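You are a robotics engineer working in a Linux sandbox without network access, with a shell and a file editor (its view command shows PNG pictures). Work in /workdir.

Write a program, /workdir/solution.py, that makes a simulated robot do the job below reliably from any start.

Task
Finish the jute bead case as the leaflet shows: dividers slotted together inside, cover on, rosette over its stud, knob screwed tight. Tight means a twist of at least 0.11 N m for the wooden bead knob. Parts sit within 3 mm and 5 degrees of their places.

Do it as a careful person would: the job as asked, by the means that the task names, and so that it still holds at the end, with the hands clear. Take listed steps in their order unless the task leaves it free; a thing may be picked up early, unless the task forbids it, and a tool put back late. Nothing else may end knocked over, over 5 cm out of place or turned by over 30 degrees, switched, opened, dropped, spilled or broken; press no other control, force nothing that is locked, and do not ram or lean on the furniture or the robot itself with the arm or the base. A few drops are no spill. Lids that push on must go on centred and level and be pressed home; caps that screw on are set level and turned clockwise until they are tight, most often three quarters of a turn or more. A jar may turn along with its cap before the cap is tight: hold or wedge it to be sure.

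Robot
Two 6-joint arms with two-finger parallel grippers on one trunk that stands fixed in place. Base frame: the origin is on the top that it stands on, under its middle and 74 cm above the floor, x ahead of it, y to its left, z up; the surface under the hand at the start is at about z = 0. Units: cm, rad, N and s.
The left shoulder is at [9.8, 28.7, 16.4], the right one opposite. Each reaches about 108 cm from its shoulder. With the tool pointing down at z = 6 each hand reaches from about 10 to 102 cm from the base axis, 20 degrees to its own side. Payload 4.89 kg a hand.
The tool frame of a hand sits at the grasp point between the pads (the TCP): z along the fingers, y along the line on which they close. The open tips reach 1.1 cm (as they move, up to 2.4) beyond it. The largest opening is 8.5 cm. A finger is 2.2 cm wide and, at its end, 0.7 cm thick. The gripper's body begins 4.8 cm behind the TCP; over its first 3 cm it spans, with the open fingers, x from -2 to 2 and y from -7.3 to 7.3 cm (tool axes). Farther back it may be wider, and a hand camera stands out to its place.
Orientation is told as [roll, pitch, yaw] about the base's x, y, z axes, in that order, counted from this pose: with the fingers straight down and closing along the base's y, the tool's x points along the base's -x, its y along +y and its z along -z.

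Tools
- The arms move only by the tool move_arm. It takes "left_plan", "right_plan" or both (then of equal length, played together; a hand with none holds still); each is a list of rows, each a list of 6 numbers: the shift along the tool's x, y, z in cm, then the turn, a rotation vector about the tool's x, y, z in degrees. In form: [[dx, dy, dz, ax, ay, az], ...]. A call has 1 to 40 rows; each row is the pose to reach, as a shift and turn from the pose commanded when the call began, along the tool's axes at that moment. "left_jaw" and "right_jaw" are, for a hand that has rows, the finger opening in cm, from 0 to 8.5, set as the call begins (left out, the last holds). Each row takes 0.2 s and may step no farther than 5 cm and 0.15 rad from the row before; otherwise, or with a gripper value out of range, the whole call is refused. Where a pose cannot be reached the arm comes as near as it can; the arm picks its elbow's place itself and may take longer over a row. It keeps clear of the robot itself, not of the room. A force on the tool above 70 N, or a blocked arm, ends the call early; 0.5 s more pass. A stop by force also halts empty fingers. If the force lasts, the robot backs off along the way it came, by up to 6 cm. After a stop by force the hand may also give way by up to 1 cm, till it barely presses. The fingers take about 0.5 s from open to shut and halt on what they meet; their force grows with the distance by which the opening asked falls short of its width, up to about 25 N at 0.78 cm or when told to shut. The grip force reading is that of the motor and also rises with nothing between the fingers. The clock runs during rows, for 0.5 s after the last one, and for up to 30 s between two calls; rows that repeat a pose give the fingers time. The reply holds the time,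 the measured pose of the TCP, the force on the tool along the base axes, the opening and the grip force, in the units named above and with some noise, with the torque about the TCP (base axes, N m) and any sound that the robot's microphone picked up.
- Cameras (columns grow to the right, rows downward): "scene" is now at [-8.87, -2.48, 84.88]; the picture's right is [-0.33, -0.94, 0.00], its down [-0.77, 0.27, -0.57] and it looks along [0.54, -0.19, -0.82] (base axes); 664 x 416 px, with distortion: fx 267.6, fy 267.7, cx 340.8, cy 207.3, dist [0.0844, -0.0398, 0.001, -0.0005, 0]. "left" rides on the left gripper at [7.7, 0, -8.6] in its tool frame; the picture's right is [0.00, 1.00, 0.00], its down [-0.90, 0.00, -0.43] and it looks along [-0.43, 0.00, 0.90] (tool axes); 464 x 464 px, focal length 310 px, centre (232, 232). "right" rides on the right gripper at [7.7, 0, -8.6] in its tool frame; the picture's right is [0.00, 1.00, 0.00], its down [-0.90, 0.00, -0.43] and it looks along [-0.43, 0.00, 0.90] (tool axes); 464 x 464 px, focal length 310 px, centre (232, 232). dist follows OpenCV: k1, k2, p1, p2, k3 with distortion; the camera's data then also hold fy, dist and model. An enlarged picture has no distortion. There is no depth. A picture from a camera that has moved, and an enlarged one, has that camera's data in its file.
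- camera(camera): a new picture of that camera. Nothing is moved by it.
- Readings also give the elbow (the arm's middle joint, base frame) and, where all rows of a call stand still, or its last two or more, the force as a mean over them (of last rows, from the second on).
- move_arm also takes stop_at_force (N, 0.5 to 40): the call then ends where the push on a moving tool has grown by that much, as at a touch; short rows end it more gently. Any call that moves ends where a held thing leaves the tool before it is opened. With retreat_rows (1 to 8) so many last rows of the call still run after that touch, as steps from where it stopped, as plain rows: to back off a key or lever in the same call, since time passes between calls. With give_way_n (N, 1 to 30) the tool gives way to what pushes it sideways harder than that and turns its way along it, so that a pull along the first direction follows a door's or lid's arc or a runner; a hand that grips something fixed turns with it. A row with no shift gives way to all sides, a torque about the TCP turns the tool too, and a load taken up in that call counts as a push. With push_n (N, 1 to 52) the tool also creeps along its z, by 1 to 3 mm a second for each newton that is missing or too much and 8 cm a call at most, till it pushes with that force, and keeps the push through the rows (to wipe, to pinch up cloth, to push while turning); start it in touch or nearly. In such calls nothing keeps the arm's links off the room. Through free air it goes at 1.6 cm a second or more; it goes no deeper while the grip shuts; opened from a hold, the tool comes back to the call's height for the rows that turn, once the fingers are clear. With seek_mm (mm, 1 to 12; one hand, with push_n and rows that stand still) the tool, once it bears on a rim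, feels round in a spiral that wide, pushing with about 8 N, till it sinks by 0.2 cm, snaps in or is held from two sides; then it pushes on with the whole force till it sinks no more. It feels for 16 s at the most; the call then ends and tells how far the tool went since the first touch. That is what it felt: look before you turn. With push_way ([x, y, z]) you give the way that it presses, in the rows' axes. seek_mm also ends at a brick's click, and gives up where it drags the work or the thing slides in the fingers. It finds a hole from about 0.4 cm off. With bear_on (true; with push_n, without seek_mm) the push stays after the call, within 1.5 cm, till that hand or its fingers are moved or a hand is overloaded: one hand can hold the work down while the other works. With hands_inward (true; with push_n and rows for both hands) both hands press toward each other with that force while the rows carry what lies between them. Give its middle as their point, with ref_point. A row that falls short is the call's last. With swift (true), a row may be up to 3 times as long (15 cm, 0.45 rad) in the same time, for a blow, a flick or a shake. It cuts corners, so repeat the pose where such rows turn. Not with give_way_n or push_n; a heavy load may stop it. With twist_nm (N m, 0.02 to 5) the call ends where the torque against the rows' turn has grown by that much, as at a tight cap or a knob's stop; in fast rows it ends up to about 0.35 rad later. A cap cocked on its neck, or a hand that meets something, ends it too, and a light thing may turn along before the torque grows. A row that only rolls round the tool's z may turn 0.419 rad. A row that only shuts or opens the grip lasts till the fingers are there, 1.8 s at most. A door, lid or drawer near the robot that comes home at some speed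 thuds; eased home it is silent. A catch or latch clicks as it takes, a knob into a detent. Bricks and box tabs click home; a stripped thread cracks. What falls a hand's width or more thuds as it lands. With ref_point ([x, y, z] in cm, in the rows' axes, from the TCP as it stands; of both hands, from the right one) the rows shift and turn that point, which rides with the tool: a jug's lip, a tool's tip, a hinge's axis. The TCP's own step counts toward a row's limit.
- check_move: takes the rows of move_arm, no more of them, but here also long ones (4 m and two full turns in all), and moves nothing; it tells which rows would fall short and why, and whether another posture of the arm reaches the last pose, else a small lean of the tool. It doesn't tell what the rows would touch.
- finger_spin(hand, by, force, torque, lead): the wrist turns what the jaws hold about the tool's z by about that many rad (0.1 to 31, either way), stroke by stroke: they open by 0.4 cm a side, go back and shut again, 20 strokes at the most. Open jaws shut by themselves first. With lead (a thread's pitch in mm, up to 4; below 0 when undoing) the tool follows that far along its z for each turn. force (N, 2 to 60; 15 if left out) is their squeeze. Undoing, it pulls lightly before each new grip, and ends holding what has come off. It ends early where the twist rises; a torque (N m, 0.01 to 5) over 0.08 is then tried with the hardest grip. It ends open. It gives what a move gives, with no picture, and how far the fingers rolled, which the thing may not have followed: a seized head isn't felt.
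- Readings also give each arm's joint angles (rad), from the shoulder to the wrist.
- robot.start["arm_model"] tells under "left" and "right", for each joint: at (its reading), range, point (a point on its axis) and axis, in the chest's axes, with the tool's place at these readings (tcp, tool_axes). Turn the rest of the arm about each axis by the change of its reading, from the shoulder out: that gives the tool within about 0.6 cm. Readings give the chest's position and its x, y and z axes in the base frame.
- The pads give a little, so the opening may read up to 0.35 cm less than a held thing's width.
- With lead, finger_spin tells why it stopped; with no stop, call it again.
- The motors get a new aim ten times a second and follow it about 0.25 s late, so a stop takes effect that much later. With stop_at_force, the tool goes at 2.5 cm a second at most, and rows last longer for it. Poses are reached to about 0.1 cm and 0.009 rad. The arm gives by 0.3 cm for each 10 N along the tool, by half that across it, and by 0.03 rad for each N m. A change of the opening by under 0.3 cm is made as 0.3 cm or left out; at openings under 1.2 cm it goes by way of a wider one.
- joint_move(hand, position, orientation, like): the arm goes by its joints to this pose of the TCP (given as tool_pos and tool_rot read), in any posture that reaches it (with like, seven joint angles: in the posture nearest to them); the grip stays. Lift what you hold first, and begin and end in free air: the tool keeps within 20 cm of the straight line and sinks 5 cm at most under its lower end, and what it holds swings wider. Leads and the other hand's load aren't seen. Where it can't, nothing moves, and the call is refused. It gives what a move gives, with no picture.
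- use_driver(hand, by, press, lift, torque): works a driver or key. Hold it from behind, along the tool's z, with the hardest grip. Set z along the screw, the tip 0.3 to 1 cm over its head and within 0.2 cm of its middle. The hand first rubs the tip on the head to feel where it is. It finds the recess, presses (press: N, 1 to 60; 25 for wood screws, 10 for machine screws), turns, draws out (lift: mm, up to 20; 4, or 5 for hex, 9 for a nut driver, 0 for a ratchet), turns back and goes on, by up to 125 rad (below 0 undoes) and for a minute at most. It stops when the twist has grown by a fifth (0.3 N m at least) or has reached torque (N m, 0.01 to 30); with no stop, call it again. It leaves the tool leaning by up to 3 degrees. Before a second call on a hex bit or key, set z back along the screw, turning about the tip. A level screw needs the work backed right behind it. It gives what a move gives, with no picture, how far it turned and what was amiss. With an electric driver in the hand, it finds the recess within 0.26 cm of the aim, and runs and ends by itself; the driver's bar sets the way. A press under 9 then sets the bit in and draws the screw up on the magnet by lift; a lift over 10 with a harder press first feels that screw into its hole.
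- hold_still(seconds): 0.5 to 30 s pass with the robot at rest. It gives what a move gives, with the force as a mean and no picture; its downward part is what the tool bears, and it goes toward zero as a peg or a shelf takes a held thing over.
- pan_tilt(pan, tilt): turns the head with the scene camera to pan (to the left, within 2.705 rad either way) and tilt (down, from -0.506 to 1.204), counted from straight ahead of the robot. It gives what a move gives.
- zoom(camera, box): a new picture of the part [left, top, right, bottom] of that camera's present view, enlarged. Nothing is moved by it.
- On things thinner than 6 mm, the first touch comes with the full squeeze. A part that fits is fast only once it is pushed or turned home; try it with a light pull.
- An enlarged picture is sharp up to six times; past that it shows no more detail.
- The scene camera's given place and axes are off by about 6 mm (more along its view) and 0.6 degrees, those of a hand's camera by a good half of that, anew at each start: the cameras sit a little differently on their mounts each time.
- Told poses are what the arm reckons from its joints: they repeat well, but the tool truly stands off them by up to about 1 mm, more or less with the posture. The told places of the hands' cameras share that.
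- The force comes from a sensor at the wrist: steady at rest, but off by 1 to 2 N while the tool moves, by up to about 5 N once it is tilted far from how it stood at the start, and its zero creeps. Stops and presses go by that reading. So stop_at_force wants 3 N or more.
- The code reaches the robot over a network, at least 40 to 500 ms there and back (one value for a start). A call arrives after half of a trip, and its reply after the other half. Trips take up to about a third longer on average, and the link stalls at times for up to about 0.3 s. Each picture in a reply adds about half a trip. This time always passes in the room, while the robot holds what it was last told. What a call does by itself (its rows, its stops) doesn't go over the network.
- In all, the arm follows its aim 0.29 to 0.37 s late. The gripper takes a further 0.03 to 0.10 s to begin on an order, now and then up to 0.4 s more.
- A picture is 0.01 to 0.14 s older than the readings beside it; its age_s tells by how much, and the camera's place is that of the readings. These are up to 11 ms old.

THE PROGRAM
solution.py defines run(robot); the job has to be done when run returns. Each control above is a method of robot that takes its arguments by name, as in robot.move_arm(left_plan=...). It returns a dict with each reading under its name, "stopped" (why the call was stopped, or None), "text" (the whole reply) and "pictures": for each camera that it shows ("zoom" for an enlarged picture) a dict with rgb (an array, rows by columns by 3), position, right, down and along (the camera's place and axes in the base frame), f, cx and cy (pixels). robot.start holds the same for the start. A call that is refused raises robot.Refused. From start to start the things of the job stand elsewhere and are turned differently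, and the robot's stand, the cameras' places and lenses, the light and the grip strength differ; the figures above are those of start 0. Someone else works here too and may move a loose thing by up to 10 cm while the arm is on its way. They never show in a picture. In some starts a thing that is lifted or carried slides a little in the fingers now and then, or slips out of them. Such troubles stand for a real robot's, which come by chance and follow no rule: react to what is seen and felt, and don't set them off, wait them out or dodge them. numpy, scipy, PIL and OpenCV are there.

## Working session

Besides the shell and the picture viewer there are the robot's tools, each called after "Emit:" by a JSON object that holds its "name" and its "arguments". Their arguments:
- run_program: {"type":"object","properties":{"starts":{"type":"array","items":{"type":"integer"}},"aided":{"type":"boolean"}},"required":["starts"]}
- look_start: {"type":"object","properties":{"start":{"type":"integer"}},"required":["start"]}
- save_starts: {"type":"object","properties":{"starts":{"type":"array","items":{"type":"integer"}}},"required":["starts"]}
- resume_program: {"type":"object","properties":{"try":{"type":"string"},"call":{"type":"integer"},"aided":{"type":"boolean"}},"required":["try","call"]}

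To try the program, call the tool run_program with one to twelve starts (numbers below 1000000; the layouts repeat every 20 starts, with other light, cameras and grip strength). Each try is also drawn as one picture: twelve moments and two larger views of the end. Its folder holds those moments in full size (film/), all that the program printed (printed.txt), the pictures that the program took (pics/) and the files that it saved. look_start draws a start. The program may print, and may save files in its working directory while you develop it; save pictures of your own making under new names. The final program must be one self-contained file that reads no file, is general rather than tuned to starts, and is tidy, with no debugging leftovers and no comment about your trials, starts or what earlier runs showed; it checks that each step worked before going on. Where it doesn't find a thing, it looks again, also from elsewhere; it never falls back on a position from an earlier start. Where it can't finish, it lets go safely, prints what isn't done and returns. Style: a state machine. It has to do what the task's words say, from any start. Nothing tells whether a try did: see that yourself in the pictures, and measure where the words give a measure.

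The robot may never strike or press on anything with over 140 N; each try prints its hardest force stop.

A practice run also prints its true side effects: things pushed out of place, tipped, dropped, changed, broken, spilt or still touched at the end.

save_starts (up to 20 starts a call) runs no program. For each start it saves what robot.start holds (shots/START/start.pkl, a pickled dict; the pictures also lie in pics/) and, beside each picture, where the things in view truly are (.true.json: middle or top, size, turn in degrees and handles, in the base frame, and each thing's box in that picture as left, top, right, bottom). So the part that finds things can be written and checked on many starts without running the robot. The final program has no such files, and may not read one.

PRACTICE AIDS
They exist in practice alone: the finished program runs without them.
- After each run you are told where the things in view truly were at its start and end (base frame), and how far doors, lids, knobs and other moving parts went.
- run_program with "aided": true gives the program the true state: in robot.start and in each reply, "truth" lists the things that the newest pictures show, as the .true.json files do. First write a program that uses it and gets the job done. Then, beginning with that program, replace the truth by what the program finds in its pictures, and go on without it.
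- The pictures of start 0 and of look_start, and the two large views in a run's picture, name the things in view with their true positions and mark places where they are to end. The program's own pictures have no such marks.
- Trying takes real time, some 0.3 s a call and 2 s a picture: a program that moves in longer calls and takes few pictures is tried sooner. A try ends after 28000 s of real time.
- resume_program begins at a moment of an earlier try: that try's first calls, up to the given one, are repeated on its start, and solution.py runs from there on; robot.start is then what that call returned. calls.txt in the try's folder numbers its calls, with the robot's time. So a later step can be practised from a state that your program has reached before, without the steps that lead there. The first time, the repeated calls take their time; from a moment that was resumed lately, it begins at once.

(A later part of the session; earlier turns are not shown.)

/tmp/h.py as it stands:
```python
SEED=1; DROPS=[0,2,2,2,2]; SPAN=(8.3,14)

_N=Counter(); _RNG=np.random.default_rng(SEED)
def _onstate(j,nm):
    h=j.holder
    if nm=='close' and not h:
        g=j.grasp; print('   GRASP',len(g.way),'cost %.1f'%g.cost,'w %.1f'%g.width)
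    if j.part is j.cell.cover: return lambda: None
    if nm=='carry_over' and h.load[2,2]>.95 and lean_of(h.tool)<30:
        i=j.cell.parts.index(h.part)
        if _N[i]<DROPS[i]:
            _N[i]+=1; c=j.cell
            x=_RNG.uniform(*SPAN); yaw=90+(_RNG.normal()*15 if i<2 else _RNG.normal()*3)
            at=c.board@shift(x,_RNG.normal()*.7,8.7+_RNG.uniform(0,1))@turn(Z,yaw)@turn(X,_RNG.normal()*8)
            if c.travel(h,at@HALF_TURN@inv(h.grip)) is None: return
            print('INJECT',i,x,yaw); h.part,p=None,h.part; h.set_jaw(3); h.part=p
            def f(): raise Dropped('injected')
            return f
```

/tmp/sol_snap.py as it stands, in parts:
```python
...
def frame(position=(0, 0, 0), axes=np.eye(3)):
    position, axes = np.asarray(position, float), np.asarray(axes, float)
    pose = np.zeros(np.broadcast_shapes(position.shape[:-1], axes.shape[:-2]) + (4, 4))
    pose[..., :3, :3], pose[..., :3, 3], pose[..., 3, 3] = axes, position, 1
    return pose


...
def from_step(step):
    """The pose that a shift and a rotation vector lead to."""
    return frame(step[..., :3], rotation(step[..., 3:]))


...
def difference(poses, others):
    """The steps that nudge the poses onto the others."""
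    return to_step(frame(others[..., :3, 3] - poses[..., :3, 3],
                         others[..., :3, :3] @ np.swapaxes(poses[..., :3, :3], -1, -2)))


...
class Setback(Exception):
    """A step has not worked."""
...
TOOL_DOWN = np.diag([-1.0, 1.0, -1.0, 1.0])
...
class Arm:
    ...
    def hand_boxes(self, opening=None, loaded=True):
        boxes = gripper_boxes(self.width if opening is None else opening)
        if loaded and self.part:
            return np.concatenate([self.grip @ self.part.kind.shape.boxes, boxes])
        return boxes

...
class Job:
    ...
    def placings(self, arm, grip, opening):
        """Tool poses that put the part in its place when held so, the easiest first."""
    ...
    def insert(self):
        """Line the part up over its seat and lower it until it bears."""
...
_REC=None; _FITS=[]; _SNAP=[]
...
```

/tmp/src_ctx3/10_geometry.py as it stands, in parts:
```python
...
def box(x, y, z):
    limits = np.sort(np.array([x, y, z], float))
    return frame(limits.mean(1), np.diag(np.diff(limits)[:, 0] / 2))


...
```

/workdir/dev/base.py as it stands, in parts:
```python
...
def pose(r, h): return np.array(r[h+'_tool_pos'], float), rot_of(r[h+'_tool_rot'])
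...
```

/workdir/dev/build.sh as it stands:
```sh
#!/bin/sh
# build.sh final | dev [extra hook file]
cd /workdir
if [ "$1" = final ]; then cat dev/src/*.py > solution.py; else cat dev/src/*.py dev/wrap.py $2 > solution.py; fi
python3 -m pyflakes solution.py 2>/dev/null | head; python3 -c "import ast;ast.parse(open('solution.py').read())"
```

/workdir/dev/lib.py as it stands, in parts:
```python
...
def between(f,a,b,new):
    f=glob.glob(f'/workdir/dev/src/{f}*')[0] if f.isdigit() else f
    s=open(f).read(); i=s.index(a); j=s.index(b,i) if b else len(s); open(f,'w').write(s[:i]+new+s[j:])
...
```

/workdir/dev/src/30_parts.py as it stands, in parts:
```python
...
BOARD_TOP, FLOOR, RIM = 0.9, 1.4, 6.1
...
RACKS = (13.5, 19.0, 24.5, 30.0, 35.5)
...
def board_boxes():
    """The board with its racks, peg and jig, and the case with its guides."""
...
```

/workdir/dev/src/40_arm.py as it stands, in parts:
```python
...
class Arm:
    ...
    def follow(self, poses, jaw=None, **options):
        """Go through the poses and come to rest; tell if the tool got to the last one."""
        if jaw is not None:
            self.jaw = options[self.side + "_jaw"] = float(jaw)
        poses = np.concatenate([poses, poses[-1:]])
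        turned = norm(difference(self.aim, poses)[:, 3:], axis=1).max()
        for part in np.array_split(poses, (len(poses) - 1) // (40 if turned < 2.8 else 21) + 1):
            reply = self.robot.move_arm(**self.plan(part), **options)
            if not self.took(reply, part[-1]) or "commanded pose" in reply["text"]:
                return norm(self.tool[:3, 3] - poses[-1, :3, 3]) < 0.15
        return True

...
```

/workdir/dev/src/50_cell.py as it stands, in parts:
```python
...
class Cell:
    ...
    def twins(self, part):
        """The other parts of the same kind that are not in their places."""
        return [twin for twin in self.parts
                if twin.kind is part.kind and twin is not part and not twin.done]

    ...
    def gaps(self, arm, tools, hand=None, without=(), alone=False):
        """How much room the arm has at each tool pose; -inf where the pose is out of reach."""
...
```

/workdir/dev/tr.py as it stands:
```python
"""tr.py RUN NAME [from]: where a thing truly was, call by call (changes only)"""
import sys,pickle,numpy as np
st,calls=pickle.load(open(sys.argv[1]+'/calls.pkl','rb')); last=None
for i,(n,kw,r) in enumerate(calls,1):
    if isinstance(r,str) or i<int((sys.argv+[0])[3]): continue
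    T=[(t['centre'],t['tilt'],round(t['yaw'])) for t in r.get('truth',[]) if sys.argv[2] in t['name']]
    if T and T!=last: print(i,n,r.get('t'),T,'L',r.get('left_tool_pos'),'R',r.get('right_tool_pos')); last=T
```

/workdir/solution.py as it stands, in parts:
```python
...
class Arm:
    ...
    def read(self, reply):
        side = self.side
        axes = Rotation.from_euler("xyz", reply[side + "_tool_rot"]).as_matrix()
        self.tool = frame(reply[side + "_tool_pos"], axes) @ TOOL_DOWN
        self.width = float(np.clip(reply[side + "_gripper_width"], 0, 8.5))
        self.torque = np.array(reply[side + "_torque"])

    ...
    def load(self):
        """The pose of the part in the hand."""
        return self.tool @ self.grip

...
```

Emit:
{"name": "resume_program", "arguments": {"try": "044_start67", "call": 84, "aided": true}}

```text
start 67: the program ran to its end; ended at 6451 s after 2865 calls; force stops 0; side effects: none; picture: runs/045_start67/film.png
truly, at the start (base frame, cm): long card divider middle [32.5, 9.0, 2.8], turned 0.0 degrees; long card divider middle [32.5, 14.5, 2.8], turned 0.0 degrees; short card divider middle [32.5, 20.0, 2.8], turned 0.0 degrees; short card divider middle [32.5, 25.5, 2.8], turned 0.0 degrees; short card divider middle [32.5, 31.0, 2.8], turned 0.0 degrees; bead case cover middle [38.1, -23.9, 3.2], turned -81.0 degrees; pierced rosette middle [21.8, -36.6, 1.4], turned 131.0 degrees; wooden bead knob middle [40.2, -46.0, 1.1], turned -177.0 degrees; bead case leaflet middle [59.9, 6.0, 13.3], turned -94.0 degrees; jute bead case middle [32.5, -4.5, 3.5], turned -90.0 degrees
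truly, at the end (base frame, cm): long card divider middle [34.4, -5.1, 3.3], turned -90.0 degrees; long card divider middle [31.0, -5.1, 3.3], turned 90.0 degrees; short card divider middle [30.9, 5.4, 1.7], turned 180.0 degrees; short card divider middle [34.9, 11.1, 1.5], turned 180.0 degrees; short card divider middle [32.8, -8.9, 3.3], turned 0.0 degrees; bead case cover middle [38.3, -24.5, 3.2], turned -81.0 degrees; pierced rosette middle [21.9, -37.2, 1.4], turned 131.0 degrees; wooden bead knob middle [40.2, -46.0, 1.1], turned -177.0 degrees; jute bead case middle [32.7, -5.1, 3.5], turned -90.0 degrees; bead case leaflet middle [59.9, 6.0, 13.3], turned -94.0 degrees
setbacks 16 | Not done: short divider, short divider, cover, rosette, knob.
```

```bash
cd /workdir; python3 dev/story.py runs/045_start67 | cut -c1-1500; python3 dev/tr.py runs/045_start67 short | sed -e 's/move_arm//' -e 's/ R \[.*//' | awk 'length>0' | cut -c1-150 | tail -50
```

```text
== 045_start67 search#0 (32.5 6.4 2.2 t88 y-7) G1/10.8/3.8 hand_over#21 long=0.7
 INJ search#70 (32.2 7.6 1.9 t63 y0) (32.5 25.6 2.8 t1 y-180) INJ search#103 !short was not found! search#262 !short was not found! search#510 !short was not found! search#743 !short was not found! search#996 !short was not found! search#1236 !short was not found! search#1435 !short was not found! search#1637 !short was not found! search#1842 !short was not found! search#2040 !left arm was stopped on its way! search#2253 (29.6 -41.8 0.2 t90 y-0 ERR48.3) (32.5 31.0 2.8 t2 y-179) short=0.8
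 shove#2549 search#2559 (31.0 6.5 1.8 t68 y-0) G4/9.3/0.3 !short stuck 4.1 cm over its seat! INJ search#2602 (33.2 7.1 2.0 t59 y4) shove#2624 search#2635 (33.2 10.6 1.7 t108 y4) shove#2650 search#2660 (33.6 6.8 1.9 t64 y-180) shove#2675 search#2689 (34.7 11.2 1.4 t99 y180) shove#2706 search#2719 (31.5 6.2 1.7 t70 y-180) G4/10.5/0.3 !short stuck 2.1 cm over its seat! INJ search#2761 (34.9 11.1 1.5 t101 y0) shove#2776 search#2786 (35.1 11.2 1.5 t103 y180) shove#2801 search#2811 (32.7 4.9 1.9 t64 y-0) shove#2826 search#2836 (34.9 11.1 1.5 t101 y0) shove#2851 Not done: short divider, short divider, cover, rosette, knob.
64 check_move None [([32.5, 20.0, 8.7], 0, 0), ([32.5, 25.5, 2.8], 0, 0), ([32.5, 31.0, 2.8], 0, 0)] L None R None
67  343.1 [([32.3, 6.8, 9.7], 7, 2), ([32.5, 25.5, 2.8], 0, 0), ([32.5, 31.0, 2.8], 0, 0)] L [32.28, 7.11, 12.36]
68  345.2 [([32.1, 7.6, 1.9], 62, 0), ([32.5, 25.5, 2.8], 0, 0), ([32.5, 31.0, 2.8], 0, 0)] L [32.28, 7.12, 12.36]
97  407.5 [([32.1, 7.5, 1.9], 62, 0), ([32.5, 25.5, 2.8], 1, 0), ([32.5, 31.0, 2.8], 0, 0)] L [32.56, 25.56, 5.48]
98  409.7 [([32.1, 7.5, 1.9], 62, 0), ([32.5, 25.5, 8.8], 1, 0), ([32.5, 31.0, 2.8], 0, 0)] L [32.55, 25.55, 11.5]
100  413.5 [([32.1, 7.5, 1.9], 62, 0), ([32.1, 6.2, 9.2], 3, -1), ([32.5, 31.0, 2.8], 0, 0)] L [32.17, 6.3, 11.86]
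101  415.6 [([32.1, 7.5, 1.9], 63, 0), ([32.5, 6.5, 1.8], 66, 0), ([32.5, 31.0, 2.8], 0, 0)] L [32.18, 6.31, 11.86]
2529  5685.6 [([32.1, 7.5, 1.9], 63, 0), ([32.5, 6.5, 1.8], 66, 0), ([32.5, 31.0, 2.8], 1, 0)] L [32.36, 31.06, 5.53]
2530  5688.0 [([32.1, 7.5, 1.9], 63, 0), ([32.5, 6.5, 1.8], 66, 0), ([32.5, 31.0, 8.8], 1, 0)] L [32.38, 31.06, 11.54]
2532  5693.2 [([32.1, 7.5, 1.9], 63, 0), ([32.5, 6.5, 1.8], 66, 0), ([32.5, -8.2, 8.8], 1, 0)] L [32.47, -8.24, 11.52]
2533 check_move None [([32.1, 7.5, 1.9], 63, 0), ([32.5, 6.5, 1.8], 66, 0), ([32.6, -8.2, 8.8], 1, 0)] L None R None
2538  5705.3 [([32.1, 7.5, 1.9], 63, 0), ([32.5, 6.5, 1.8], 66, 0), ([32.6, -8.3, 8.7], 1, 0)] L [32.44, -8.31, 11.43]
2539  5710.4 [([32.1, 7.5, 1.9], 63, 0), ([32.5, 6.5, 1.8], 66, 0), ([32.5, -8.3, 3.3], 0, 0)] L [32.42, -8.35, 6.01]
2554  5743.1 [([31.1, 7.3, 1.8], 65, 0), ([31.0, 6.5, 1.8], 66, 0), ([32.5, -8.3, 3.3], 0, 0)] L [36.64, 7.41, 4.24]
2555  5745.0 [([31.1, 7.3, 1.8], 65, 0), ([30.9, 6.5, 1.8], 66, 0), ([32.5, -8.3, 3.3], 0, 0)] L [37.64, 7.25, 9.22]
2579  5796.2 [([31.1, 7.3, 1.8], 65, 0), ([31.0, 6.5, 1.8], 66, 0), ([32.5, -8.3, 3.3], 0, 0)] L [26.3, 9.02, 4.16]
2580  5799.3 [([31.1, 6.8, 2.0], 56, 1), ([31.0, 6.3, 2.1], 56, 0), ([32.5, -8.3, 3.3], 0, 0)] L [26.37, 7.75, 4.08]
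2581  5802.3 [([31.1, 6.4, 2.5], 38, 0), ([31.0, 5.9, 2.5], 38, 0), ([32.5, -8.3, 3.3], 0, 0)] L [26.31, 6.78, 4.68]
2582  5805.0 [([31.2, 6.3, 2.4], 39, 0), ([31.0, 6.0, 2.4], 39, 0), ([32.5, -8.3, 3.3], 0, 0)] L [27.2, 6.82, 4.69]
2583  5811.8 [([31.2, 5.7, 2.8], 33, 0), ([31.0, 5.4, 2.8], 33, 0), ([32.6, -8.9, 3.3], 0, 0)] L [27.19, 6.82, 4.69]
2584  5813.9 [([31.2, 5.7, 8.4], 33, 0), ([31.0, 5.4, 8.4], 33, 0), ([32.6, -8.9, 3.3], 0, 0)] L [27.17, 6.84, 10.29]
2588  5822.1 [([32.9, -4.3, 8.8], 0, 0), ([32.7, -4.6, 8.6], 0, 0), ([32.6, -8.9, 3.3], 0, 0)] L [28.89, -4.46, 10.91]
2594  5833.2 [([32.7, -4.2, 9.0], 0, -1), ([32.5, -4.5, 8.8], 1, -1), ([32.6, -8.9, 3.3], 0, 0)] L [28.67, -4.36, 11.11]
2595  5835.6 [([32.7, -4.2, 7.7], 1, -1), ([32.5, -4.5, 7.4], 1, -1), ([32.6, -8.9, 3.3], 0, 0)] L [28.68, -4.29, 9.75]
2596  5837.3 [([32.7, -4.2, 9.0], 1, -1), ([32.5, -4.5, 8.8], 1, -1), ([32.6, -8.9, 3.3], 0, 0)] L [28.68, -4.31, 11.1]
2598  5842.0 [([33.3, -1.8, 9.3], 2, -98), ([33.1, -1.6, 9.1], 1, -98), ([32.6, -8.9, 3.3], 0, 0)] L [33.75, 2.08, 11.5]
2599  5846.0 [([33.0, 7.8, 9.7], 4, -179), ([33.2, 8.2, 9.4], 4, -179), ([32.6, -8.9, 3.3], 0, 0)] L [36.97, 7.94, 11.72]
2600  5848.2 [([33.2, 7.0, 2.1], 55, -175), ([33.1, 10.2, 1.8], 109, -172), ([32.6, -8.9, 3.3], 0, 0)] L [36.97, 7.93, 11.71]
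2630  5920.6 [([33.5, 6.8, 1.9], 64, -179), ([33.1, 10.6, 1.7], 109, -176), ([32.6, -8.9, 3.3], 0, 0)] L [29.52, 6.48, 4.51]
2655  5974.1 [([33.5, 6.8, 1.9], 64, -179), ([34.7, 11.1, 1.5], 106, -180), ([32.6, -8.9, 3.3], 0, 0)] L [28.63, 11.3, 3.98]
2682  6038.7 [([31.4, 6.1, 1.7], 70, -180), ([34.7, 11.1, 1.5], 106, -180), ([32.6, -8.9, 3.3], 0, 0)] L [37.42, 6.49, 4.3]
2712  6111.8 [([31.5, 6.1, 1.7], 70, -180), ([34.8, 11.1, 1.5], 106, -180), ([32.7, -8.9, 3.3], 0, 0)] L [28.68, 11.14, 3.44]
2740  6168.7 [([31.5, 5.9, 1.7], 69, -179), ([34.8, 11.1, 1.5], 106, -180), ([32.7, -8.9, 3.3], 0, 0)] L [26.44, 7.57, 4.13]
2741  6171.6 [([31.6, 5.6, 2.2], 50, -180), ([34.8, 11.1, 1.5], 106, -180), ([32.7, -8.9, 3.3], 0, 0)] L [26.46, 6.93, 5.11]
2742  6174.8 [([31.7, 5.6, 2.2], 50, -180), ([34.8, 11.1, 1.5], 106, -180), ([32.7, -8.9, 3.3], 0, 0)] L [27.79, 6.92, 5.07]
2743  6177.0 [([31.7, 5.2, 2.6], 33, -180), ([34.8, 11.1, 1.5], 106, -180), ([32.7, -8.9, 3.3], 0, 0)] L [27.78, 6.93, 5.06]
2744  6179.1 [([31.7, 5.2, 8.2], 34, -180), ([34.8, 11.1, 1.5], 106, -180), ([32.7, -8.9, 3.3], 0, 0)] L [27.79, 6.94, 10.74]
2746  6185.3 [([31.7, 5.1, 8.2], 34, -180), ([34.8, 11.1, 1.5], 106, -180), ([32.7, -8.9, 3.3], 0, 0)] L [27.79, 6.93, 10.74]
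2747 check_move None [([31.7, 5.2, 8.2], 34, -180), ([34.8, 11.1, 1.5], 106, -180), ([32.7, -8.9, 3.3], 0, 0)] L None R None
2748  6189.0 [([32.9, -5.0, 8.4], 1, -180), ([34.8, 11.1, 1.5], 106, -180), ([32.7, -8.9, 3.3], 0, 0)] L [28.99, -5.01, 11.55]
2754  6201.0 [([32.6, -5.1, 8.7], 0, 180), ([34.8, 11.1, 1.5], 106, -180), ([32.7, -8.9, 3.3], 0, 0)] L [28.68, -5.08, 11.79]
2755  6204.8 [([32.6, -5.1, 5.4], 0, 180), ([34.8, 11.1, 1.5], 106, -180), ([32.7, -8.9, 3.3], 0, 0)] L [28.68, -5.1, 8.46]
2756  6206.9 [([32.6, -5.0, 8.8], 0, 180), ([34.8, 11.1, 1.5], 106, -180), ([32.7, -8.9, 3.3], 0, 0)] L [28.68, -5.06, 11.84]
2758  6210.1 [([32.7, 5.8, 8.8], 2, 180), ([34.8, 11.1, 1.5], 106, -180), ([32.7, -8.9, 3.3], 0, 0)] L [28.77, 5.67, 11.9]
2759  6212.3 [([32.7, 4.8, 1.9], 63, -180), ([34.8, 11.1, 1.5], 106, -180), ([32.7, -8.9, 3.3], 0, 0)] L [28.78, 5.66, 11.9]
2781  6263.5 [([32.8, 4.9, 1.9], 63, 180), ([35.1, 11.1, 1.5], 106, 180), ([32.8, -8.9, 3.3], 0, 0)] L [28.83, 11.1, 3.48]
2806  6318.4 [([32.7, 4.9, 1.9], 63, -180), ([34.9, 11.1, 1.5], 106, -180), ([32.7, -8.9, 3.3], 0, 0)] L [41.04, 11.09, 3.51]
2831  6374.8 [([30.8, 5.4, 1.7], 68, 180), ([34.9, 11.1, 1.5], 106, -180), ([32.7, -8.9, 3.3], 0, 0)] L [36.36, 5.52, 4.22]
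2855  6429.9 [([30.8, 5.4, 1.7], 68, -180), ([34.9, 11.1, 1.5], 106, -180), ([32.7, -8.9, 3.3], 0, 0)] L [28.24, 11.14, 3.39]
2856  6432.0 [([30.9, 5.4, 1.7], 68, 180), ([34.9, 11.1, 1.5], 106, 180), ([32.8, -8.9, 3.3], 0, 0)] L [28.86, 11.11, 3.48]
```

```bash
cd /workdir; cat > dev/drops.py <<'E'
import re,glob,pickle,numpy as np,os,sys
seen=set(); n=0
for d in sorted(glob.glob('runs/0*')):
    if not os.path.exists(d+'/log.txt') or not os.path.exists(d+'/calls.pkl'): continue
    L=open(d+'/log.txt').read()
    if 'INJECT' in L or '_RESUME=' in open(d+'/solution.py').read() or d<'runs/'+sys.argv[1]: continue
    try: st,calls=pickle.load(open(d+'/calls.pkl','rb'))
    except Exception: continue
    if 'truth' not in st: continue
    n+=1; case=None; out=[]
    for c in calls:
        for t in ([] if isinstance(c[2],str) else c[2].get('truth',[])):
            if t['name']=='jute bead case' and case is None: case=np.array(t['centre'])*(1,1,0)
    for m in re.finditer(r'\[(\w+)\][^\[]*?(?:\n   .*)*?\nSetback: the (\w+).* slipped out of the (\w+) hand\n\[\w+\].*?#(\d+)',L):
        k=int(m[4]); r=next(c[2] for c in calls[k:] if c[0]=='move_arm' and not isinstance(c[2],str)); h=np.array(r[m[3]+'_tool_pos'])
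        before=[t['centre'] for c in calls[max(k-3,0):k-1] if not isinstance(c[2],str) for t in c[2].get('truth',[])]
        T=[t for t in r['truth'] if m[2] in t['name']]
        if not T: continue
        t=min(T,key=lambda t:np.linalg.norm((t['centre']-h)[:2])+(t['centre'] in before)*(m[1]!='close')*30); p=t['centre']-case
        out.append('%s/%s x%.1f z%.1f t%d'%(m[2],m[1][:5],p[1],p[2],t['tilt']))
    if out: print(d[5:],'; '.join(out))
print(n)
E
python3 dev/drops.py 015
```

```text
015_start7 short/carry x25.2 z2.2 t90
015_start9 long/carry x2.4 z4.3 t97; short/carry x20.6 z1.9 t71
018_start3 long/close x18.9 z2.8 t2
020_start4 long/carry x1.6 z4.1 t94; long/close x1.6 z4.1 t94
020_start5 long/inser x3.3 z6.2 t25
021_start4 long/close x19.0 z2.8 t0
021_start5 short/close x24.5 z2.8 t0
021_start6 short/close x35.5 z2.8 t1
024_start20 short/close x35.4 z2.8 t3
024_start28 short/close x30.0 z2.8 t1; short/hand_ x15.7 z0.7 t85
025_start28 long/close x13.5 z2.8 t1
026_start31 long/close x19.1 z2.8 t4
026_start36 short/close x30.0 z2.8 t0; short/close x33.6 z1.7 t112
026_start37 long/close x13.6 z2.8 t7; long/carry x12.3 z2.2 t89
026_start38 long/close x19.0 z2.8 t1; long/close x18.9 z2.8 t2
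026_start40 long/close x13.4 z2.8 t1; short/close x30.0 z2.8 t1; short/close x30.0 z2.8 t1
026_start41 knob/close x-13.4 z1.1 t90
034_start45 long/close x19.1 z2.8 t1
034_start46 long/close x19.0 z2.8 t1; long/close x19.0 z2.8 t0; short/close x29.9 z2.8 t1
034_start48 long/close x13.6 z2.8 t2; long/close x19.1 z2.8 t6; short/close x24.6 z2.8 t3
034_start49 long/close x13.4 z2.8 t3
034_start53 long/close x13.5 z2.8 t0; short/close x26.4 z1.7 t113; short/set_d x22.7 z1.9 t70; short/close x29.9 z2.8 t1; short/close x35.4 z2.8 t0; short/close x35.6 z2.8 t4
035_start59 short/carry x21.8 z1.6 t108; short/close x22.6 z1.8 t108
044_start63 long/close x19.1 z2.8 t3
044_start67 long/carry x10.8 z2.2 t88
80
```

```bash
cd /workdir; grep -n -B2 "stopped on its way" runs/045_start67/log.txt | cut -c1-330; grep -B6 "^\[reach\].*#25[01]" runs/045_start67/log.txt | head -7 | sed -e 's/true tilt.*//' -e 's/  */ /g' | cut -c1-170; python3 - <<'E'
import pickle
st,calls=pickle.load(open('runs/045_start67/calls.pkl','rb'))
for i in range(2249,2254):
    n,kw,r=calls[i]
    if n=='move_arm': print(i+1,list(kw),len(list(kw.values())[0]),r['left_tool_pos'],r['left_tool_rot'],r['left_joint angles'],r['right_tool_pos'],r['stopped'],r['text'][-300:].split('\n')[-1])
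E
```

```text
416-   #2231 f347 spot [13, 7, 6, 5, -6] short x3 sup 0.45 st 0.16 [14 26  7]/[49 55 46] UNSEEN sc 14 [32.11 -6.29  4.06] tilt 135.2 yaw 89.8  ERR [ -0.39 -12.79   2.26] true tilt 66 yaw 0
417-   #2240 f348 spot [27, 25, 24, 17, 16, 15] short x3 sup 0.76 st 0.78 [24 16 19]/[57 20 33] UNSEEN sc 28 [32.42 30.2   2.9 ] tilt 26.0 yaw -0.2  ERR [-0.08 -0.8   0.1 ] true tilt 0 yaw 0
418:Setback: the left arm was stopped on its way
 #2482 f387 spot [1, 0, 0, -2, -2, -3] short x2 sup 0.46 st 0.50 [15 22]/[60 55] UNSEEN sc 1 [ 39.12 -32.17 3.21] tilt 171.6 yaw -171.7 ERR [ 6.62 -38.67 1.41] 
 #2486 f388 spot [0, 0, -1, -4, -6, -8] short x2 sup 0.50 st 0.78 [23 20]/[59 64] UNSEEN sc -1 [ 38.82 -31.5 3.5 ] tilt 167.8 yaw -170.1 ERR [ 6.32 -38. 1.7 ] 
 #2500 f389 spot [20, 20, 18, 15, 14, 6] short x3 sup 0.88 st 0.00 [24 0 8]/[32 0 20] sc 21 [ 31.62 -41.82 0.15] tilt 90.7 yaw -0.1 ERR [ -0.88 -48.32 -1.65] 
 #2508 f390 spot [12, 10, 10, 10] short x2 sup 0.87 st 0.00 [19 0]/[32 0] sc 12 [ 29.31 -41.61 0.06] tilt 89.6 yaw -0.9 ERR [ -3.19 -48.11 -1.74] 
 #2514 f391 spot [13, 11, 4, 4, 0] short x2 sup 0.65 st 0.00 [12 16]/[29 33] sc 13 [ 29.4 -41.79 0.18] tilt 90.4 yaw -0.1 ERR [ -3.1 -48.29 -1.62] 
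 #2517 f392 spot [18, 16, -18, -19, -20, -21] short x3 sup 0.70 st 0.00 [15 15 5]/[29 33 10] sc 18 [ 29.59 -41.78 0.16] tilt 90.1 yaw -0.2 ERR [ -2.91 -48.28 -1.64] 
[reach] short divider #2517 t=5659.7 cpu=848
2250 ['left_plan'] 22 [36.01, 35.7, 33.02] [0.004, 0.002, 0.0] [-0.243, -0.527, 0.0, 1.993, 1.466, 1.574, -0.243] [36.01, -35.65, 33.04] None head pan, tilt: [-0.073, 1.089]
2252 ['left_plan'] 21 [25.89, 49.71, 27.63] [0.227, 0.148, 2.3] [-1.121, -0.679, 0.0, 2.145, 1.201, 1.524, 1.157] [36.01, -35.65, 33.04] None head pan, tilt: [-0.073, 1.089]
2253 ['left_plan'] 21 [13.9, 52.11, 22.66] [0.026, -0.52, -1.883] [-1.684, -0.709, 0.0, 2.286, 1.087, 1.754, 2.768] [36.01, -35.65, 33.04] None head pan, tilt: [-0.073, 1.089]
```

```bash
cd /workdir; cat > /tmp/m.py <<'E'
import sys; sys.path.insert(0,'dev'); import lib,pickle; lib.load(globals())
st,calls=pickle.load(open('runs/045_start67/calls.pkl','rb'))
T=lambda r:frame(r['left_tool_pos'],Rotation.from_euler('xyz',r['left_tool_rot']).as_matrix())@TOOL_DOWN
for a,b in((2249,2251),(2251,2252)):
    row=np.array(calls[b][1]['left_plan'][-1]); g=T(calls[a][2])@from_step(np.r_[row[:3],np.radians(row[3:])]); print(row,difference(g,T(calls[b][2])))
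    print([l for l in calls[b][2]['text'].split('\n') if not l.startswith(('t:','left_','right_','chest','head'))])
E
python3 /tmp/m.py; grep -l "stopped on its way" runs/0[2-4]*/log.txt
```

```text
[  10.065   14.058    5.359    3.262   19.11  -129.971] [-0.044 -0.069 -0.108 -0.004  0.001 -0.003]
["left joints allow a turn about the tool's z of: [4.189, -1.745]"]
[ -10.529    6.628    5.107  -15.834   -8.25  -123.297] [ 0.279  0.086  0.029 -0.002 -0.024 -0.036]
["left joints allow a turn about the tool's z of: [0.349, -0.175]"]
runs/024_start29/log.txt
runs/035_start54/log.txt
runs/035_start56/log.txt
runs/035_start58/log.txt
runs/045_start67/log.txt
```

```bash
cd /workdir; grep -n "BOARD\[" dev/src/*; grep -n "if.*\.slide(\|if.*\.follow(\|= .*\.slide(\|return .*\.follow" dev/src/*; python3 - <<'E'
import sys; sys.path.insert(0,'dev'); from lib import sub,between
between('30','def board_boxes','def divider_shape','''def board_boxes():
    """The board with its racks, peg and jig, and the case with its guides."""
    blocks = [((-39, 39), (-11, 11), BOARD_TOP), ((-34.8, -34.2), (3.7, 4.3), 2.7),
              ((-8.2, 8.2), (-5.7, 5.7), FLOOR)]
    for s in (1, -1):
        blocks += [((7.5 * s, 8.2 * s), (-5.7, 5.7), RIM), ((-8.2, 8.2), (5 * s, 5.7 * s), RIM)]
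        blocks += [((7 * s, 7.5 * s), (y - 0.2, y + 0.2), 5) for y in (-2.1, -1.3, 1.3, 2.1)]
        blocks += [((8.3 * s, 9.3 * s), y, 2.1) for y in ((-6.8, -3.5), (-0.6, 0.6), (3.5, 6.8))]
        blocks += [(x, (5.8 * s, 6.8 * s), 2.1) for x in ((-9.3, -6), (-0.6, 0.6), (6, 9.3))]
        blocks += [((x + 0.18 * s, x + 0.88 * s), (-half, half), 2.0)
                   for x, half in zip(RACKS, (5, 5, 3.5, 3.5, 3.5))]
    return np.array([box(x, y, (-2, top)) for x, y, top in blocks])


''')
sub('40','poses[-1, :3, 3]) < 0.15','poses[-1, :3, 3]) < 0.4')
sub('70','''        for twin in cell.twins(part):
            if part.pose[2, 2] < 0.99 < twin.pose[2, 2]:
                part.pose, twin.pose = twin.pose, part.pose  # the one in its rack goes first
''','''        for twin in cell.twins(part):
            if part.pose[2, 2] < 0.99 < twin.pose[2, 2] and norm((twin.pose - part.pose)[:3, 3]) < 12:
                part.pose, twin.pose = twin.pose, part.pose  # a neighbour in its rack goes first
''')
sub('70','''            raise Setback(f"the {part.kind.name} has turned in the hand")
        return self.insert
''','''            raise Setback(f"the {part.kind.name} has turned in the hand")
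        return self.insert if len(self.placings(arm, arm.grip, arm.grasp.opening)) else self.hand_over
''')
E
cat dev/src/10_geometry.py | sed -n 1,127p
```

```text
dev/src/50_cell.py:54:            if part.pose is not None and (np.abs(inv(BOARD[0]) @ inv(self.board) @ part.pose)[:2, 3] < 1).all():
dev/src/50_cell.py:79:        off_edge = (np.abs(on_board) - np.diag(BOARD[0])[:3])[:, :2].max(1)
dev/src/40_arm.py:170:        return self.follow(straight(self.aim, goal, stride), **options)
dev/src/50_cell.py:153:                    if not arm.follow(poses, opening):
dev/src/50_cell.py:170:                    return arm.follow(np.concatenate([escape, onward]))
"""Finish the jute bead case: dividers, cover, rosette and knob, in the leaflet's order.

Parts are found by fitting edge models to the hand cameras' pictures. A state machine takes
each part through find, grasp, carry, align, insert and check, and goes back to an earlier
state whenever a picture or a reading shows that a step has not worked.

Lengths are in cm. A pose is a 4 x 4 matrix; a box is the matrix that maps the cube
[-1, 1]^3 onto it. Most functions take stacks of them.
"""
import itertools
from collections import Counter
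from contextlib import suppress
from dataclasses import dataclass, replace

import cv2
import numpy as np
from numpy.linalg import inv, norm
from scipy.ndimage import map_coordinates
from scipy.optimize import least_squares
from scipy.spatial.transform import Rotation

X, Y, Z = np.eye(3)
CUBE = np.array(list(itertools.product((-1.0, 1.0), repeat=3)))


# ------------------------------------------------------------------------------- geometry

def unit(v):
    return v / np.maximum(norm(v, axis=-1, keepdims=True), 1e-9)


def frame(position=(0, 0, 0), axes=np.eye(3)):
    position, axes = np.asarray(position, float), np.asarray(axes, float)
    pose = np.zeros(np.broadcast_shapes(position.shape[:-1], axes.shape[:-2]) + (4, 4))
    pose[..., :3, :3], pose[..., :3, 3], pose[..., 3, 3] = axes, position, 1
    return pose


def shift(x=0.0, y=0.0, z=0.0):
    return frame(np.stack(np.broadcast_arrays(x, y, z), -1))


def rotation(vector):
    matrices = Rotation.from_rotvec(np.reshape(vector, (-1, 3))).as_matrix()
    return matrices.reshape(np.shape(vector)[:-1] + (3, 3))


def turn(axis, degrees):
    return frame(axes=rotation(np.multiply.outer(np.radians(degrees), axis)))


def from_step(step):
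    """The pose that a shift and a rotation vector lead to."""
    return frame(step[..., :3], rotation(step[..., 3:]))


def to_step(pose):
    vector = Rotation.from_matrix(pose[..., :3, :3].reshape(-1, 3, 3)).as_rotvec()
    return np.concatenate([pose[..., :3, 3], vector.reshape(pose.shape[:-2] + (3,))], -1)


def swing(a, b):
    """The rotation vector that turns direction a into direction b the short way."""
    axis = np.cross(a, b)
    angle = np.arctan2(norm(axis, axis=-1), np.sum(a * b, -1))
    return unit(axis + 1e-8 * X) * angle[..., None]


def spun_level(pose):
    """The pose turned about its own z until its y lies level."""
    return pose @ turn(Z, np.degrees(np.arctan2(pose[2, 1], pose[2, 0])))


def degrees_between(a, b):
    return np.degrees(np.arccos(np.clip(np.sum(unit(a) * unit(b), -1), -1, 1)))


def carry(pose, points):
    return points @ np.swapaxes(pose[..., :3, :3], -1, -2) + pose[..., None, :3, 3]


def combos(*ranges):
    return np.array(list(itertools.product(*ranges)), float).T


def box(x, y, z):
    limits = np.sort(np.array([x, y, z], float))
    return frame(limits.mean(1), np.diag(np.diff(limits)[:, 0] / 2))


def beam(a, b, radius):
    """A box round the link from a to b."""
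    along = unit(b - a)
    side = unit(np.cross(along, Z + 1e-3 * X))
    half = norm(b - a, axis=-1, keepdims=True) / 2 + radius
    axes = np.stack([along * half, side * radius, np.cross(along, side) * radius], -1)
    return frame((a + b) / 2, axes)


def clearance(movers, obstacles, horizon=2.0):
    """The least gap between each set of boxes (N, K) and the obstacles (J) or (N, J)."""
    def bounds(boxes):
        return boxes[..., :3, 3], np.abs(boxes[..., :3, :3]).sum(-1)

    obstacles = np.broadcast_to(obstacles, (len(movers),) + obstacles.shape[-3:])
    (mid_a, half_a), (mid_b, half_b) = bounds(movers[:, :, None]), bounds(obstacles[:, None])
    n, k, j = np.nonzero((np.abs(mid_a - mid_b) < half_a + half_b + horizon).all(-1))
    a, b = np.swapaxes(movers[n, k, :3, :3], 1, 2), np.swapaxes(obstacles[n, j, :3, :3], 1, 2)
    crossed = np.cross(a[:, :, None], b[:, None]).reshape(-1, 9, 3)
    axes = unit(np.concatenate([a, b, crossed], 1))
    apart = np.abs(axes @ (movers[n, k, :3, 3:] - obstacles[n, j, :3, 3:]))[..., 0]
    reach = np.abs(axes @ np.swapaxes(np.concatenate([a, b], 1), 1, 2)).sum(-1)
    gaps = np.where(norm(axes, axis=-1) > 0.5, apart - reach, -np.inf).max(1, initial=-np.inf)
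    least = np.full(len(movers), horizon, float)
    np.minimum.at(least, n, gaps)
    return least


def ray_depth(origin, rays, solid):
    """How many ray lengths from the origin each ray meets the box; inf where it misses."""
    back = inv(solid)
    start, rays = origin @ back[:3, :3].T + back[:3, 3], rays @ back[:3, :3].T
    rays = np.where(np.abs(rays) < 1e-9, 1e-9, rays)
    middle, half = -start / rays, 1 / np.abs(rays)
    near, far = (middle - half).max(-1), (middle + half).min(-1)
    return np.where((near < far) & (near > 0), near, np.inf)
```

```bash
cd /workdir; python3 - <<'E'
import sys; sys.path.insert(0,'dev'); from lib import sub,between
between('70','        if norm(difference(arm.aim, self.goal)[3:]) > 0.17:','    def insert','''        room = self.cell.gaps(arm, self.goal[None], arm.hand_boxes(loaded=False), alone=True)[0]
        if norm(difference(arm.aim, self.goal)[3:]) > 0.17 or room < 0 and not part.on:
            raise Setback(f"the {part.kind.name} has shifted in the hand")
        return self.insert

''')
E
cat > dev/hook_carry.py <<'E'

_NOW=[None,None]; _N=Counter(); _RNG=None
def _onstate(j,nm):
    global _RNG
    _NOW[:]=j,nm
    if _RNG is None: _RNG=np.random.default_rng(int(abs(np.sum(_REC.start['pictures']['left']['position'])*1e4+np.sum(_REC.start['pictures']['left']['rgb'])))+SEED)
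    if nm=='close' and not j.holder:
        g=j.grasp; print('   GRASP',len(g.way),'cost %.1f'%g.cost,'w %.1f'%g.width)
    if j.part is not None and (j.cell.parts.index(j.part)>=len(DROPS) or j.setbacks[j.part]>6 or len(_REC.calls)>1300): return lambda: None
def _before(s,name,kw):
    j,nm=_NOW; h=j and j.holder
    if name!='move_arm' or not h or h.side+'_plan' not in kw or nm!='carry_over': return
    i=j.cell.parts.index(h.part)
    if _N[i]>=DROPS[i]: return
    _N[i]+=1; key,jaw=h.side+'_plan',h.side+'_jaw'; k=int(_RNG.uniform(*SPAN)*len(kw[key])); print('INJECT',i,k,len(kw[key]))
    if k: s._r.move_arm(**{key:kw[key][:k]})
    s._r.move_arm(**{key:[[0,0,0,_RNG.uniform(-8,8),0,0]]})
    s._r.move_arm(**{key:[[0]*6]*3,jaw:h.grasp.opening+.5})
    kw.clear(); kw.update({key:[[0]*6]*4,jaw:h.grasp.closed})
E
(echo "SEED=1; DROPS=[1,1,1,1,1]; SPAN=(.25,.8)"; cat dev/hook_carry.py) > /tmp/h.py; dev/build.sh dev /tmp/h.py
```

```text
(no output)
```

Emit:
{"name": "run_program", "arguments": {"starts": [72,73,74,75,76,77], "aided": true}}

```text
start 72: the program ran to its end; ended at 723 s after 369 calls; force stops 0; side effects: none; picture: runs/046_start72/film.png
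truly, at the start (base frame, cm): long card divider middle [32.5, 14.0, 2.8], turned 0.0 degrees; long card divider middle [32.5, 19.5, 2.8], turned 0.0 degrees; short card divider middle [32.5, 25.0, 2.8], turned 0.0 degrees; short card divider middle [32.5, 30.5, 2.8], turned 0.0 degrees; short card divider middle [32.5, 36.0, 2.8], turned 0.0 degrees; bead case cover middle [32.5, -21.0, 3.2], turned -90.0 degrees; pierced rosette middle [21.9, -35.3, 1.4], turned -76.0 degrees; wooden bead knob middle [44.6, -26.2, 1.4], turned 128.0 degrees; bead case leaflet middle [60.2, 6.1, 13.3], turned -83.0 degrees; jute bead case middle [32.5, 0.5, 3.5], turned -90.0 degrees; project board middle [32.5, 0.5, 1.4], turned -90.0 degrees
truly, at the end (base frame, cm): long card divider middle [34.5, 0.6, 4.1], turned -90.0 degrees; long card divider middle [31.2, 0.6, 3.7], turned -90.0 degrees; short card divider middle [32.7, 1.5, 5.8], turned -6.0 degrees; short card divider middle [32.9, -3.1, 3.9], turned 0.0 degrees; short card divider middle [32.5, 36.1, 2.8], turned 0.0 degrees; bead case cover middle [32.5, -20.9, 3.2], turned -90.0 degrees; pierced rosette middle [21.9, -35.2, 1.4], turned -76.0 degrees; wooden bead knob middle [44.6, -26.1, 1.4], turned 127.0 degrees; jute bead case middle [32.9, 0.6, 4.1], turned -90.0 degrees; project board middle [32.5, 0.6, 1.4], turned -90.0 degrees; bead case leaflet middle [60.2, 6.1, 13.3], turned -83.0 degrees
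setbacks 10 | [note_drop] short divider #357 t=723.2 cpu=128

start 73: the program ran to its end; ended at 619 s after 331 calls; force stops 0; side effects: none; picture: runs/046_start73/film.png
truly, at the start (base frame, cm): long card divider middle [32.5, 9.0, 2.8], turned 0.0 degrees; long card divider middle [32.5, 14.5, 2.8], turned 0.0 degrees; short card divider middle [32.5, 20.0, 2.8], turned 0.0 degrees; short card divider middle [32.5, 25.5, 2.8], turned 0.0 degrees; short card divider middle [32.5, 31.0, 2.8], turned 0.0 degrees; bead case cover middle [32.5, -26.0, 3.2], turned -90.0 degrees; pierced rosette middle [22.9, -39.5, 1.4], turned -134.0 degrees; wooden bead knob middle [21.9, -29.4, 1.9], turned 147.0 degrees; bead case leaflet middle [58.3, 8.7, 13.3], turned -83.0 degrees; jute bead case middle [32.5, -4.5, 3.5], turned -90.0 degrees; project board middle [32.5, -4.5, 1.4], turned -90.0 degrees
truly, at the end (base frame, cm): long card divider middle [34.2, -4.5, 3.3], turned 90.0 degrees; long card divider middle [30.8, -4.5, 3.3], turned -90.0 degrees; short card divider middle [32.6, -8.3, 3.3], turned 0.0 degrees; short card divider middle [32.5, -4.5, 3.3], turned -180.0 degrees; short card divider middle [32.5, -0.8, 3.3], turned -180.0 degrees; bead case cover middle [32.5, -26.0, 3.2], turned -90.0 degrees; pierced rosette middle [22.9, -39.5, 1.4], turned -134.0 degrees; wooden bead knob middle [21.9, -29.4, 1.9], turned 147.0 degrees; jute bead case middle [32.5, -4.5, 3.5], turned -90.0 degrees; project board middle [32.5, -4.5, 1.4], turned -90.0 degrees; bead case leaflet middle [58.3, 8.7, 13.3], turned -83.0 degrees
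setbacks 7 | [find] cover #316 t=617.9 cpu=111

start 74: the program ran to its end; ended at 822 s after 397 calls; force stops 0; side effects: none; picture: runs/046_start74/film.png
truly, at the start (base frame, cm): long card divider middle [27.5, 9.0, 2.8], turned 0.0 degrees; long card divider middle [27.5, 14.5, 2.8], turned 0.0 degrees; short card divider middle [27.5, 20.0, 2.8], turned 0.0 degrees; short card divider middle [27.5, 25.5, 2.8], turned 0.0 degrees; short card divider middle [27.5, 31.0, 2.8], turned 0.0 degrees; bead case cover middle [27.5, -26.0, 3.2], turned -90.0 degrees; pierced rosette middle [15.3, -34.4, 1.1], turned -4.0 degrees; bead case leaflet middle [54.0, -5.1, 13.3], turned -97.0 degrees; jute bead case middle [27.5, -4.5, 3.5], turned -90.0 degrees; project board middle [27.5, -4.5, 1.4], turned -90.0 degrees
truly, at the end (base frame, cm): long card divider middle [29.2, -4.6, 3.3], turned -90.0 degrees; long card divider middle [25.7, -4.6, 3.3], turned -90.0 degrees; short card divider middle [27.4, -8.4, 3.3], turned 0.0 degrees; short card divider middle [27.5, -4.6, 3.3], turned 0.0 degrees; short card divider middle [27.5, -0.9, 3.3], turned 0.0 degrees; bead case cover middle [27.5, -26.0, 3.2], turned -90.0 degrees; pierced rosette middle [15.3, -34.4, 1.1], turned -4.0 degrees; wooden bead knob middle [30.7, -46.0, 1.1], turned 174.0 degrees; jute bead case middle [27.5, -4.6, 3.5], turned -90.0 degrees; project board middle [27.5, -4.5, 1.4], turned -90.0 degrees; bead case leaflet middle [54.0, -5.1, 13.3], turned -97.0 degrees
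setbacks 6 | [find] cover #382 t=820.9 cpu=128

start 75: the program ran to its end; ended at 409 s after 233 calls; force stops 0; side effects: bb cross1 is still touched; pressed on window with the arm or base; picture: runs/046_start75/film.png
truly, at the start (base frame, cm): long card divider middle [27.5, 19.0, 2.8], turned 0.0 degrees; long card divider middle [27.5, 24.5, 2.8], turned 0.0 degrees; short card divider middle [27.5, 30.0, 2.8], turned 0.0 degrees; short card divider middle [27.5, 35.5, 2.8], turned 0.0 degrees; short card divider middle [27.5, 41.0, 2.8], turned 0.0 degrees; bead case cover middle [30.6, -16.2, 3.2], turned -111.0 degrees; pierced rosette middle [24.0, -35.9, 0.5], turned 114.0 degrees; wooden bead knob middle [18.4, -6.8, 1.9], turned -105.0 degrees; bead case leaflet middle [53.2, 15.6, 13.3], turned -83.0 degrees; jute bead case middle [27.5, 5.5, 3.5], turned -90.0 degrees; project board middle [27.5, 5.5, 1.4], turned -90.0 degrees
truly, at the end (base frame, cm): long card divider middle [27.7, 2.3, 3.3], turned -90.0 degrees; long card divider middle [24.3, 2.2, 3.3], turned -90.0 degrees; short card divider middle [26.0, -1.6, 3.3], turned 0.0 degrees; short card divider middle [43.8, -24.3, 4.6], turned -4.0 degrees; short card divider middle [26.1, 37.8, 2.8], turned 0.0 degrees; bead case cover middle [29.2, -19.3, 3.2], turned -111.0 degrees; wooden bead knob middle [17.0, -9.9, 1.9], turned -105.0 degrees; jute bead case middle [26.0, 2.3, 3.5], turned -90.0 degrees; project board middle [26.1, 2.4, 1.4], turned -90.0 degrees; bead case leaflet middle [53.2, 15.6, 13.3], turned -83.0 degrees
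setbacks 8 | [set_down] short divider #221 t=409.2 cpu=69

start 76: the program ran to its end; ended at 910 s after 471 calls; force stops 0; side effects: none; picture: runs/046_start76/film.png
truly, at the start (base frame, cm): long card divider middle [32.5, 4.0, 2.8], turned 0.0 degrees; long card divider middle [32.5, 9.5, 2.8], turned 0.0 degrees; short card divider middle [32.5, 15.0, 2.8], turned 0.0 degrees; short card divider middle [32.5, 20.5, 2.8], turned 0.0 degrees; short card divider middle [32.5, 26.0, 2.8], turned 0.0 degrees; bead case cover middle [34.1, -25.7, 3.2], turned -178.0 degrees; pierced rosette middle [24.8, -44.8, 1.4], turned 87.0 degrees; wooden bead knob middle [38.1, -42.1, 1.9], turned 92.0 degrees; bead case leaflet middle [58.8, -15.7, 13.3], turned -90.0 degrees; jute bead case middle [32.5, -9.5, 3.5], turned -90.0 degrees; project board middle [32.5, -9.5, 1.4], turned -90.0 degrees
truly, at the end (base frame, cm): long card divider middle [34.2, -9.6, 3.3], turned -90.0 degrees; long card divider middle [30.8, -9.6, 3.3], turned 90.0 degrees; short card divider middle [32.5, -13.4, 3.3], turned 0.0 degrees; short card divider middle [32.5, -9.6, 3.3], turned 0.0 degrees; short card divider middle [32.5, -5.8, 3.3], turned 0.0 degrees; bead case cover middle [34.1, -25.7, 3.2], turned -178.0 degrees; pierced rosette middle [24.8, -44.8, 1.4], turned 87.0 degrees; wooden bead knob middle [38.1, -42.1, 1.9], turned 92.0 degrees; jute bead case middle [32.5, -9.6, 3.5], turned -90.0 degrees; project board middle [32.5, -9.5, 1.4], turned -90.0 degrees; bead case leaflet middle [58.8, -15.7, 13.3], turned -90.0 degrees
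setbacks 11 | [find] cover #456 t=909.3 cpu=149

start 77: the program ran to its end; ended at 901 s after 479 calls; force stops 0; side effects: bb cross0 is still touched; picture: runs/046_start77/film.png
truly, at the start (base frame, cm): long card divider middle [32.5, 14.0, 2.8], turned 0.0 degrees; long card divider middle [32.5, 19.5, 2.8], turned 0.0 degrees; short card divider middle [32.5, 25.0, 2.8], turned 0.0 degrees; short card divider middle [32.5, 30.5, 2.8], turned 0.0 degrees; short card divider middle [32.5, 36.0, 2.8], turned 0.0 degrees; bead case cover middle [32.5, -21.0, 3.2], turned -90.0 degrees; pierced rosette middle [21.1, -39.2, 1.1], turned 84.0 degrees; wooden bead knob middle [42.9, -23.7, 1.9], turned 149.0 degrees; bead case leaflet middle [58.7, -4.4, 13.3], turned -84.0 degrees; jute bead case middle [32.5, 0.5, 3.5], turned -90.0 degrees; project board middle [32.5, 0.5, 1.4], turned -90.0 degrees
truly, at the end (base frame, cm): long card divider middle [35.0, 1.0, 4.5], turned -84.0 degrees; long card divider middle [31.7, 0.7, 4.1], turned -84.0 degrees; short card divider middle [32.3, -3.3, 8.7], turned 0.0 degrees; short card divider middle [32.5, 30.5, 2.8], turned 0.0 degrees; short card divider middle [32.5, 36.0, 2.8], turned 0.0 degrees; bead case cover middle [32.5, -21.0, 3.2], turned -90.0 degrees; pierced rosette middle [21.1, -39.2, 1.1], turned 84.0 degrees; jute bead case middle [33.3, 0.8, 4.5], turned -84.0 degrees; project board middle [32.5, 0.5, 1.4], turned -90.0 degrees; bead case leaflet middle [58.7, -4.4, 13.3], turned -84.0 degrees
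setbacks 13 | [set_down] short divider #470 t=900.9 cpu=170
```

```bash
cd /workdir; python3 dev/story.py runs/046_start7* | sed -e 's/ slipped left hand/ slip/g' -e 's/ slipped right hand/ slipR/g' | cut -c1-900
```

```text
== 046_start72 INJ !long slip! search#57 (34.9 2.7 4.2 t88 y-85) G1/7.8/3.8 hand_over#95 long=0.6
 INJ !long slip! search#145 (31.8 11.0 4.8 t71 y133) G4/8.4/0.3 !fingers did not get hold of long divider! (32.3 11.6 4.4 t69 y139) G4/7.5/0.3 !fingers did not get hold of long divider! (33.0 12.3 4.0 t66 y147) G1/5.9/3.8 hand_over#199 long=0.8
 INJ !short slip! search#245 (33.4 21.0 1.8 t68 y180) (32.5 30.4 2.8 t2 y-180) short=0.3
 shove#291 search#303 (30.9 22.0 1.6 t72 y180) G4/9.9/0.3 !fingers did not get hold of short divider! (31.0 22.0 1.6 t72 y180) G4/9.9/0.3 INJ !left arm was stopped on its way! !short is not seen in hand! !short is not seen in hand! set_down#355 !short slip!
== 046_start73 INJ !long slip! search#57 (32.9 4.8 5.4 t59 y152) G1/6.5/0.3 long=0.5
 INJ !left arm was stopped on its way! !long stuck 2.7 cm over its seat! long=0.8
 INJ !left arm was stopped on its way! !short is not seen in hand! short=0.8
 INJ !short slip! search#198 (35.4 14.1 2.1 t90 y180) G1/5.9/3.8 hand_over#218 short=0.5
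 INJ !short slip! search#268 (36.1 14.0 2.2 t89 y-179) G1/5.9/3.8 hand_over#288 short=0.6

== 046_start74 INJ !long slip! search#66 (27.4 -2.1 4.5 t101 y116) G1/5.9/3.8 hand_over#92 !long has shifted in hand! hand_over#112 long=0.5
 INJ !left arm was stopped on its way! long=0.5
 INJ !short slip! search#195 (29.5 12.0 1.7 t72 y1) G4/9.1/0.3 short=0.3
 INJ !short slip! search#275 (30.5 12.1 1.7 t72 y-180) G4/7.1/0.3 short=0.4
 G1/3.4/0.3 INJ !short slip! search#330 (31.5 27.7 2.0 t98 y135) G1/7.8/3.8 hand_over#352 short=1.6

== 046_start75 INJ !left arm was stopped on its way! long=0.8
 INJ !long slip! search#104 (28.9 22.0 2.2 t90 y162) G1/5.9/3.8 hand_over#129 long=1.1
 INJ !left arm was stopped on its way! short=0.5
 G1/1.5/0.3 INJ !left arm was stopped on its way! !short is not seen in hand! !short has shifted in hand! set_down#217 !left arm was stopped on its way! set_down#219 !left arm was stopped on its way! set_down#221
== 046_start76 INJ !left arm was stopped on its way! long=0.6
 INJ !long slip! search#101 (34.3 3.8 2.2 t92 y142) G1/7.8/3.8 hand_over#123 !long slip! search#129 (34.0 3.1 2.2 t91 y149) G1/7.8/3.8 hand_over#155 !long has shifted in hand! !long has shifted in hand! hand_over#183 long=0.6
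 INJ !short slip! search#237 (34.5 2.5 1.9 t64 y180) G4/9.5/0.3 short=0.6
 !short slip! search#290 (32.5 20.5 2.8 t0 y-180) INJ !short slip! search#314 (35.0 4.2 2.8 t7 y-180) !short slip! search#340 (35.0 4.0 2.8 t0 y180) !short slip! search#366 (35.0 4.0 2.8 t0 y180) short=0.3
 INJ !short slip! search#420 (35.2 4.6 3.9 t1 y180) short=0.4

== 046_start77 !long slip! search#63 (32.4 14.1 2.8 t0 y180) !long slip! search#92 (32.5 14.1 2.8 t0 y-180) INJ !long slip! search#123 (34.0 12.2 2.2 t92 y167) G1/7.8/3.8 hand_over#153 !long slip! search#159 (32.1 11.4 4.7 t103 y124) G1/5.9/3.8 hand_over#182 !long slipR! search#200 (20.6 -1.3 1.0 t94 y-58) G1/7.8/3.8 hand_over#225 !long has shifted in hand! long=0.8
 INJ !long slip! search#288 (31.5 1.8 5.7 t21 y98) G1/3.1/0.3 long=0.8
 INJ !left arm was stopped on its way! !short stuck 2.3 cm over its seat! hand_over#378 set_down#378 !short slip! search#382 (33.4 -3.5 6.0 t10 y-175) !short stuck 4.9 cm over its seat! !short stuck 4.8 cm over its seat! !short stuck 5.0 cm over its seat! set_down#470
```

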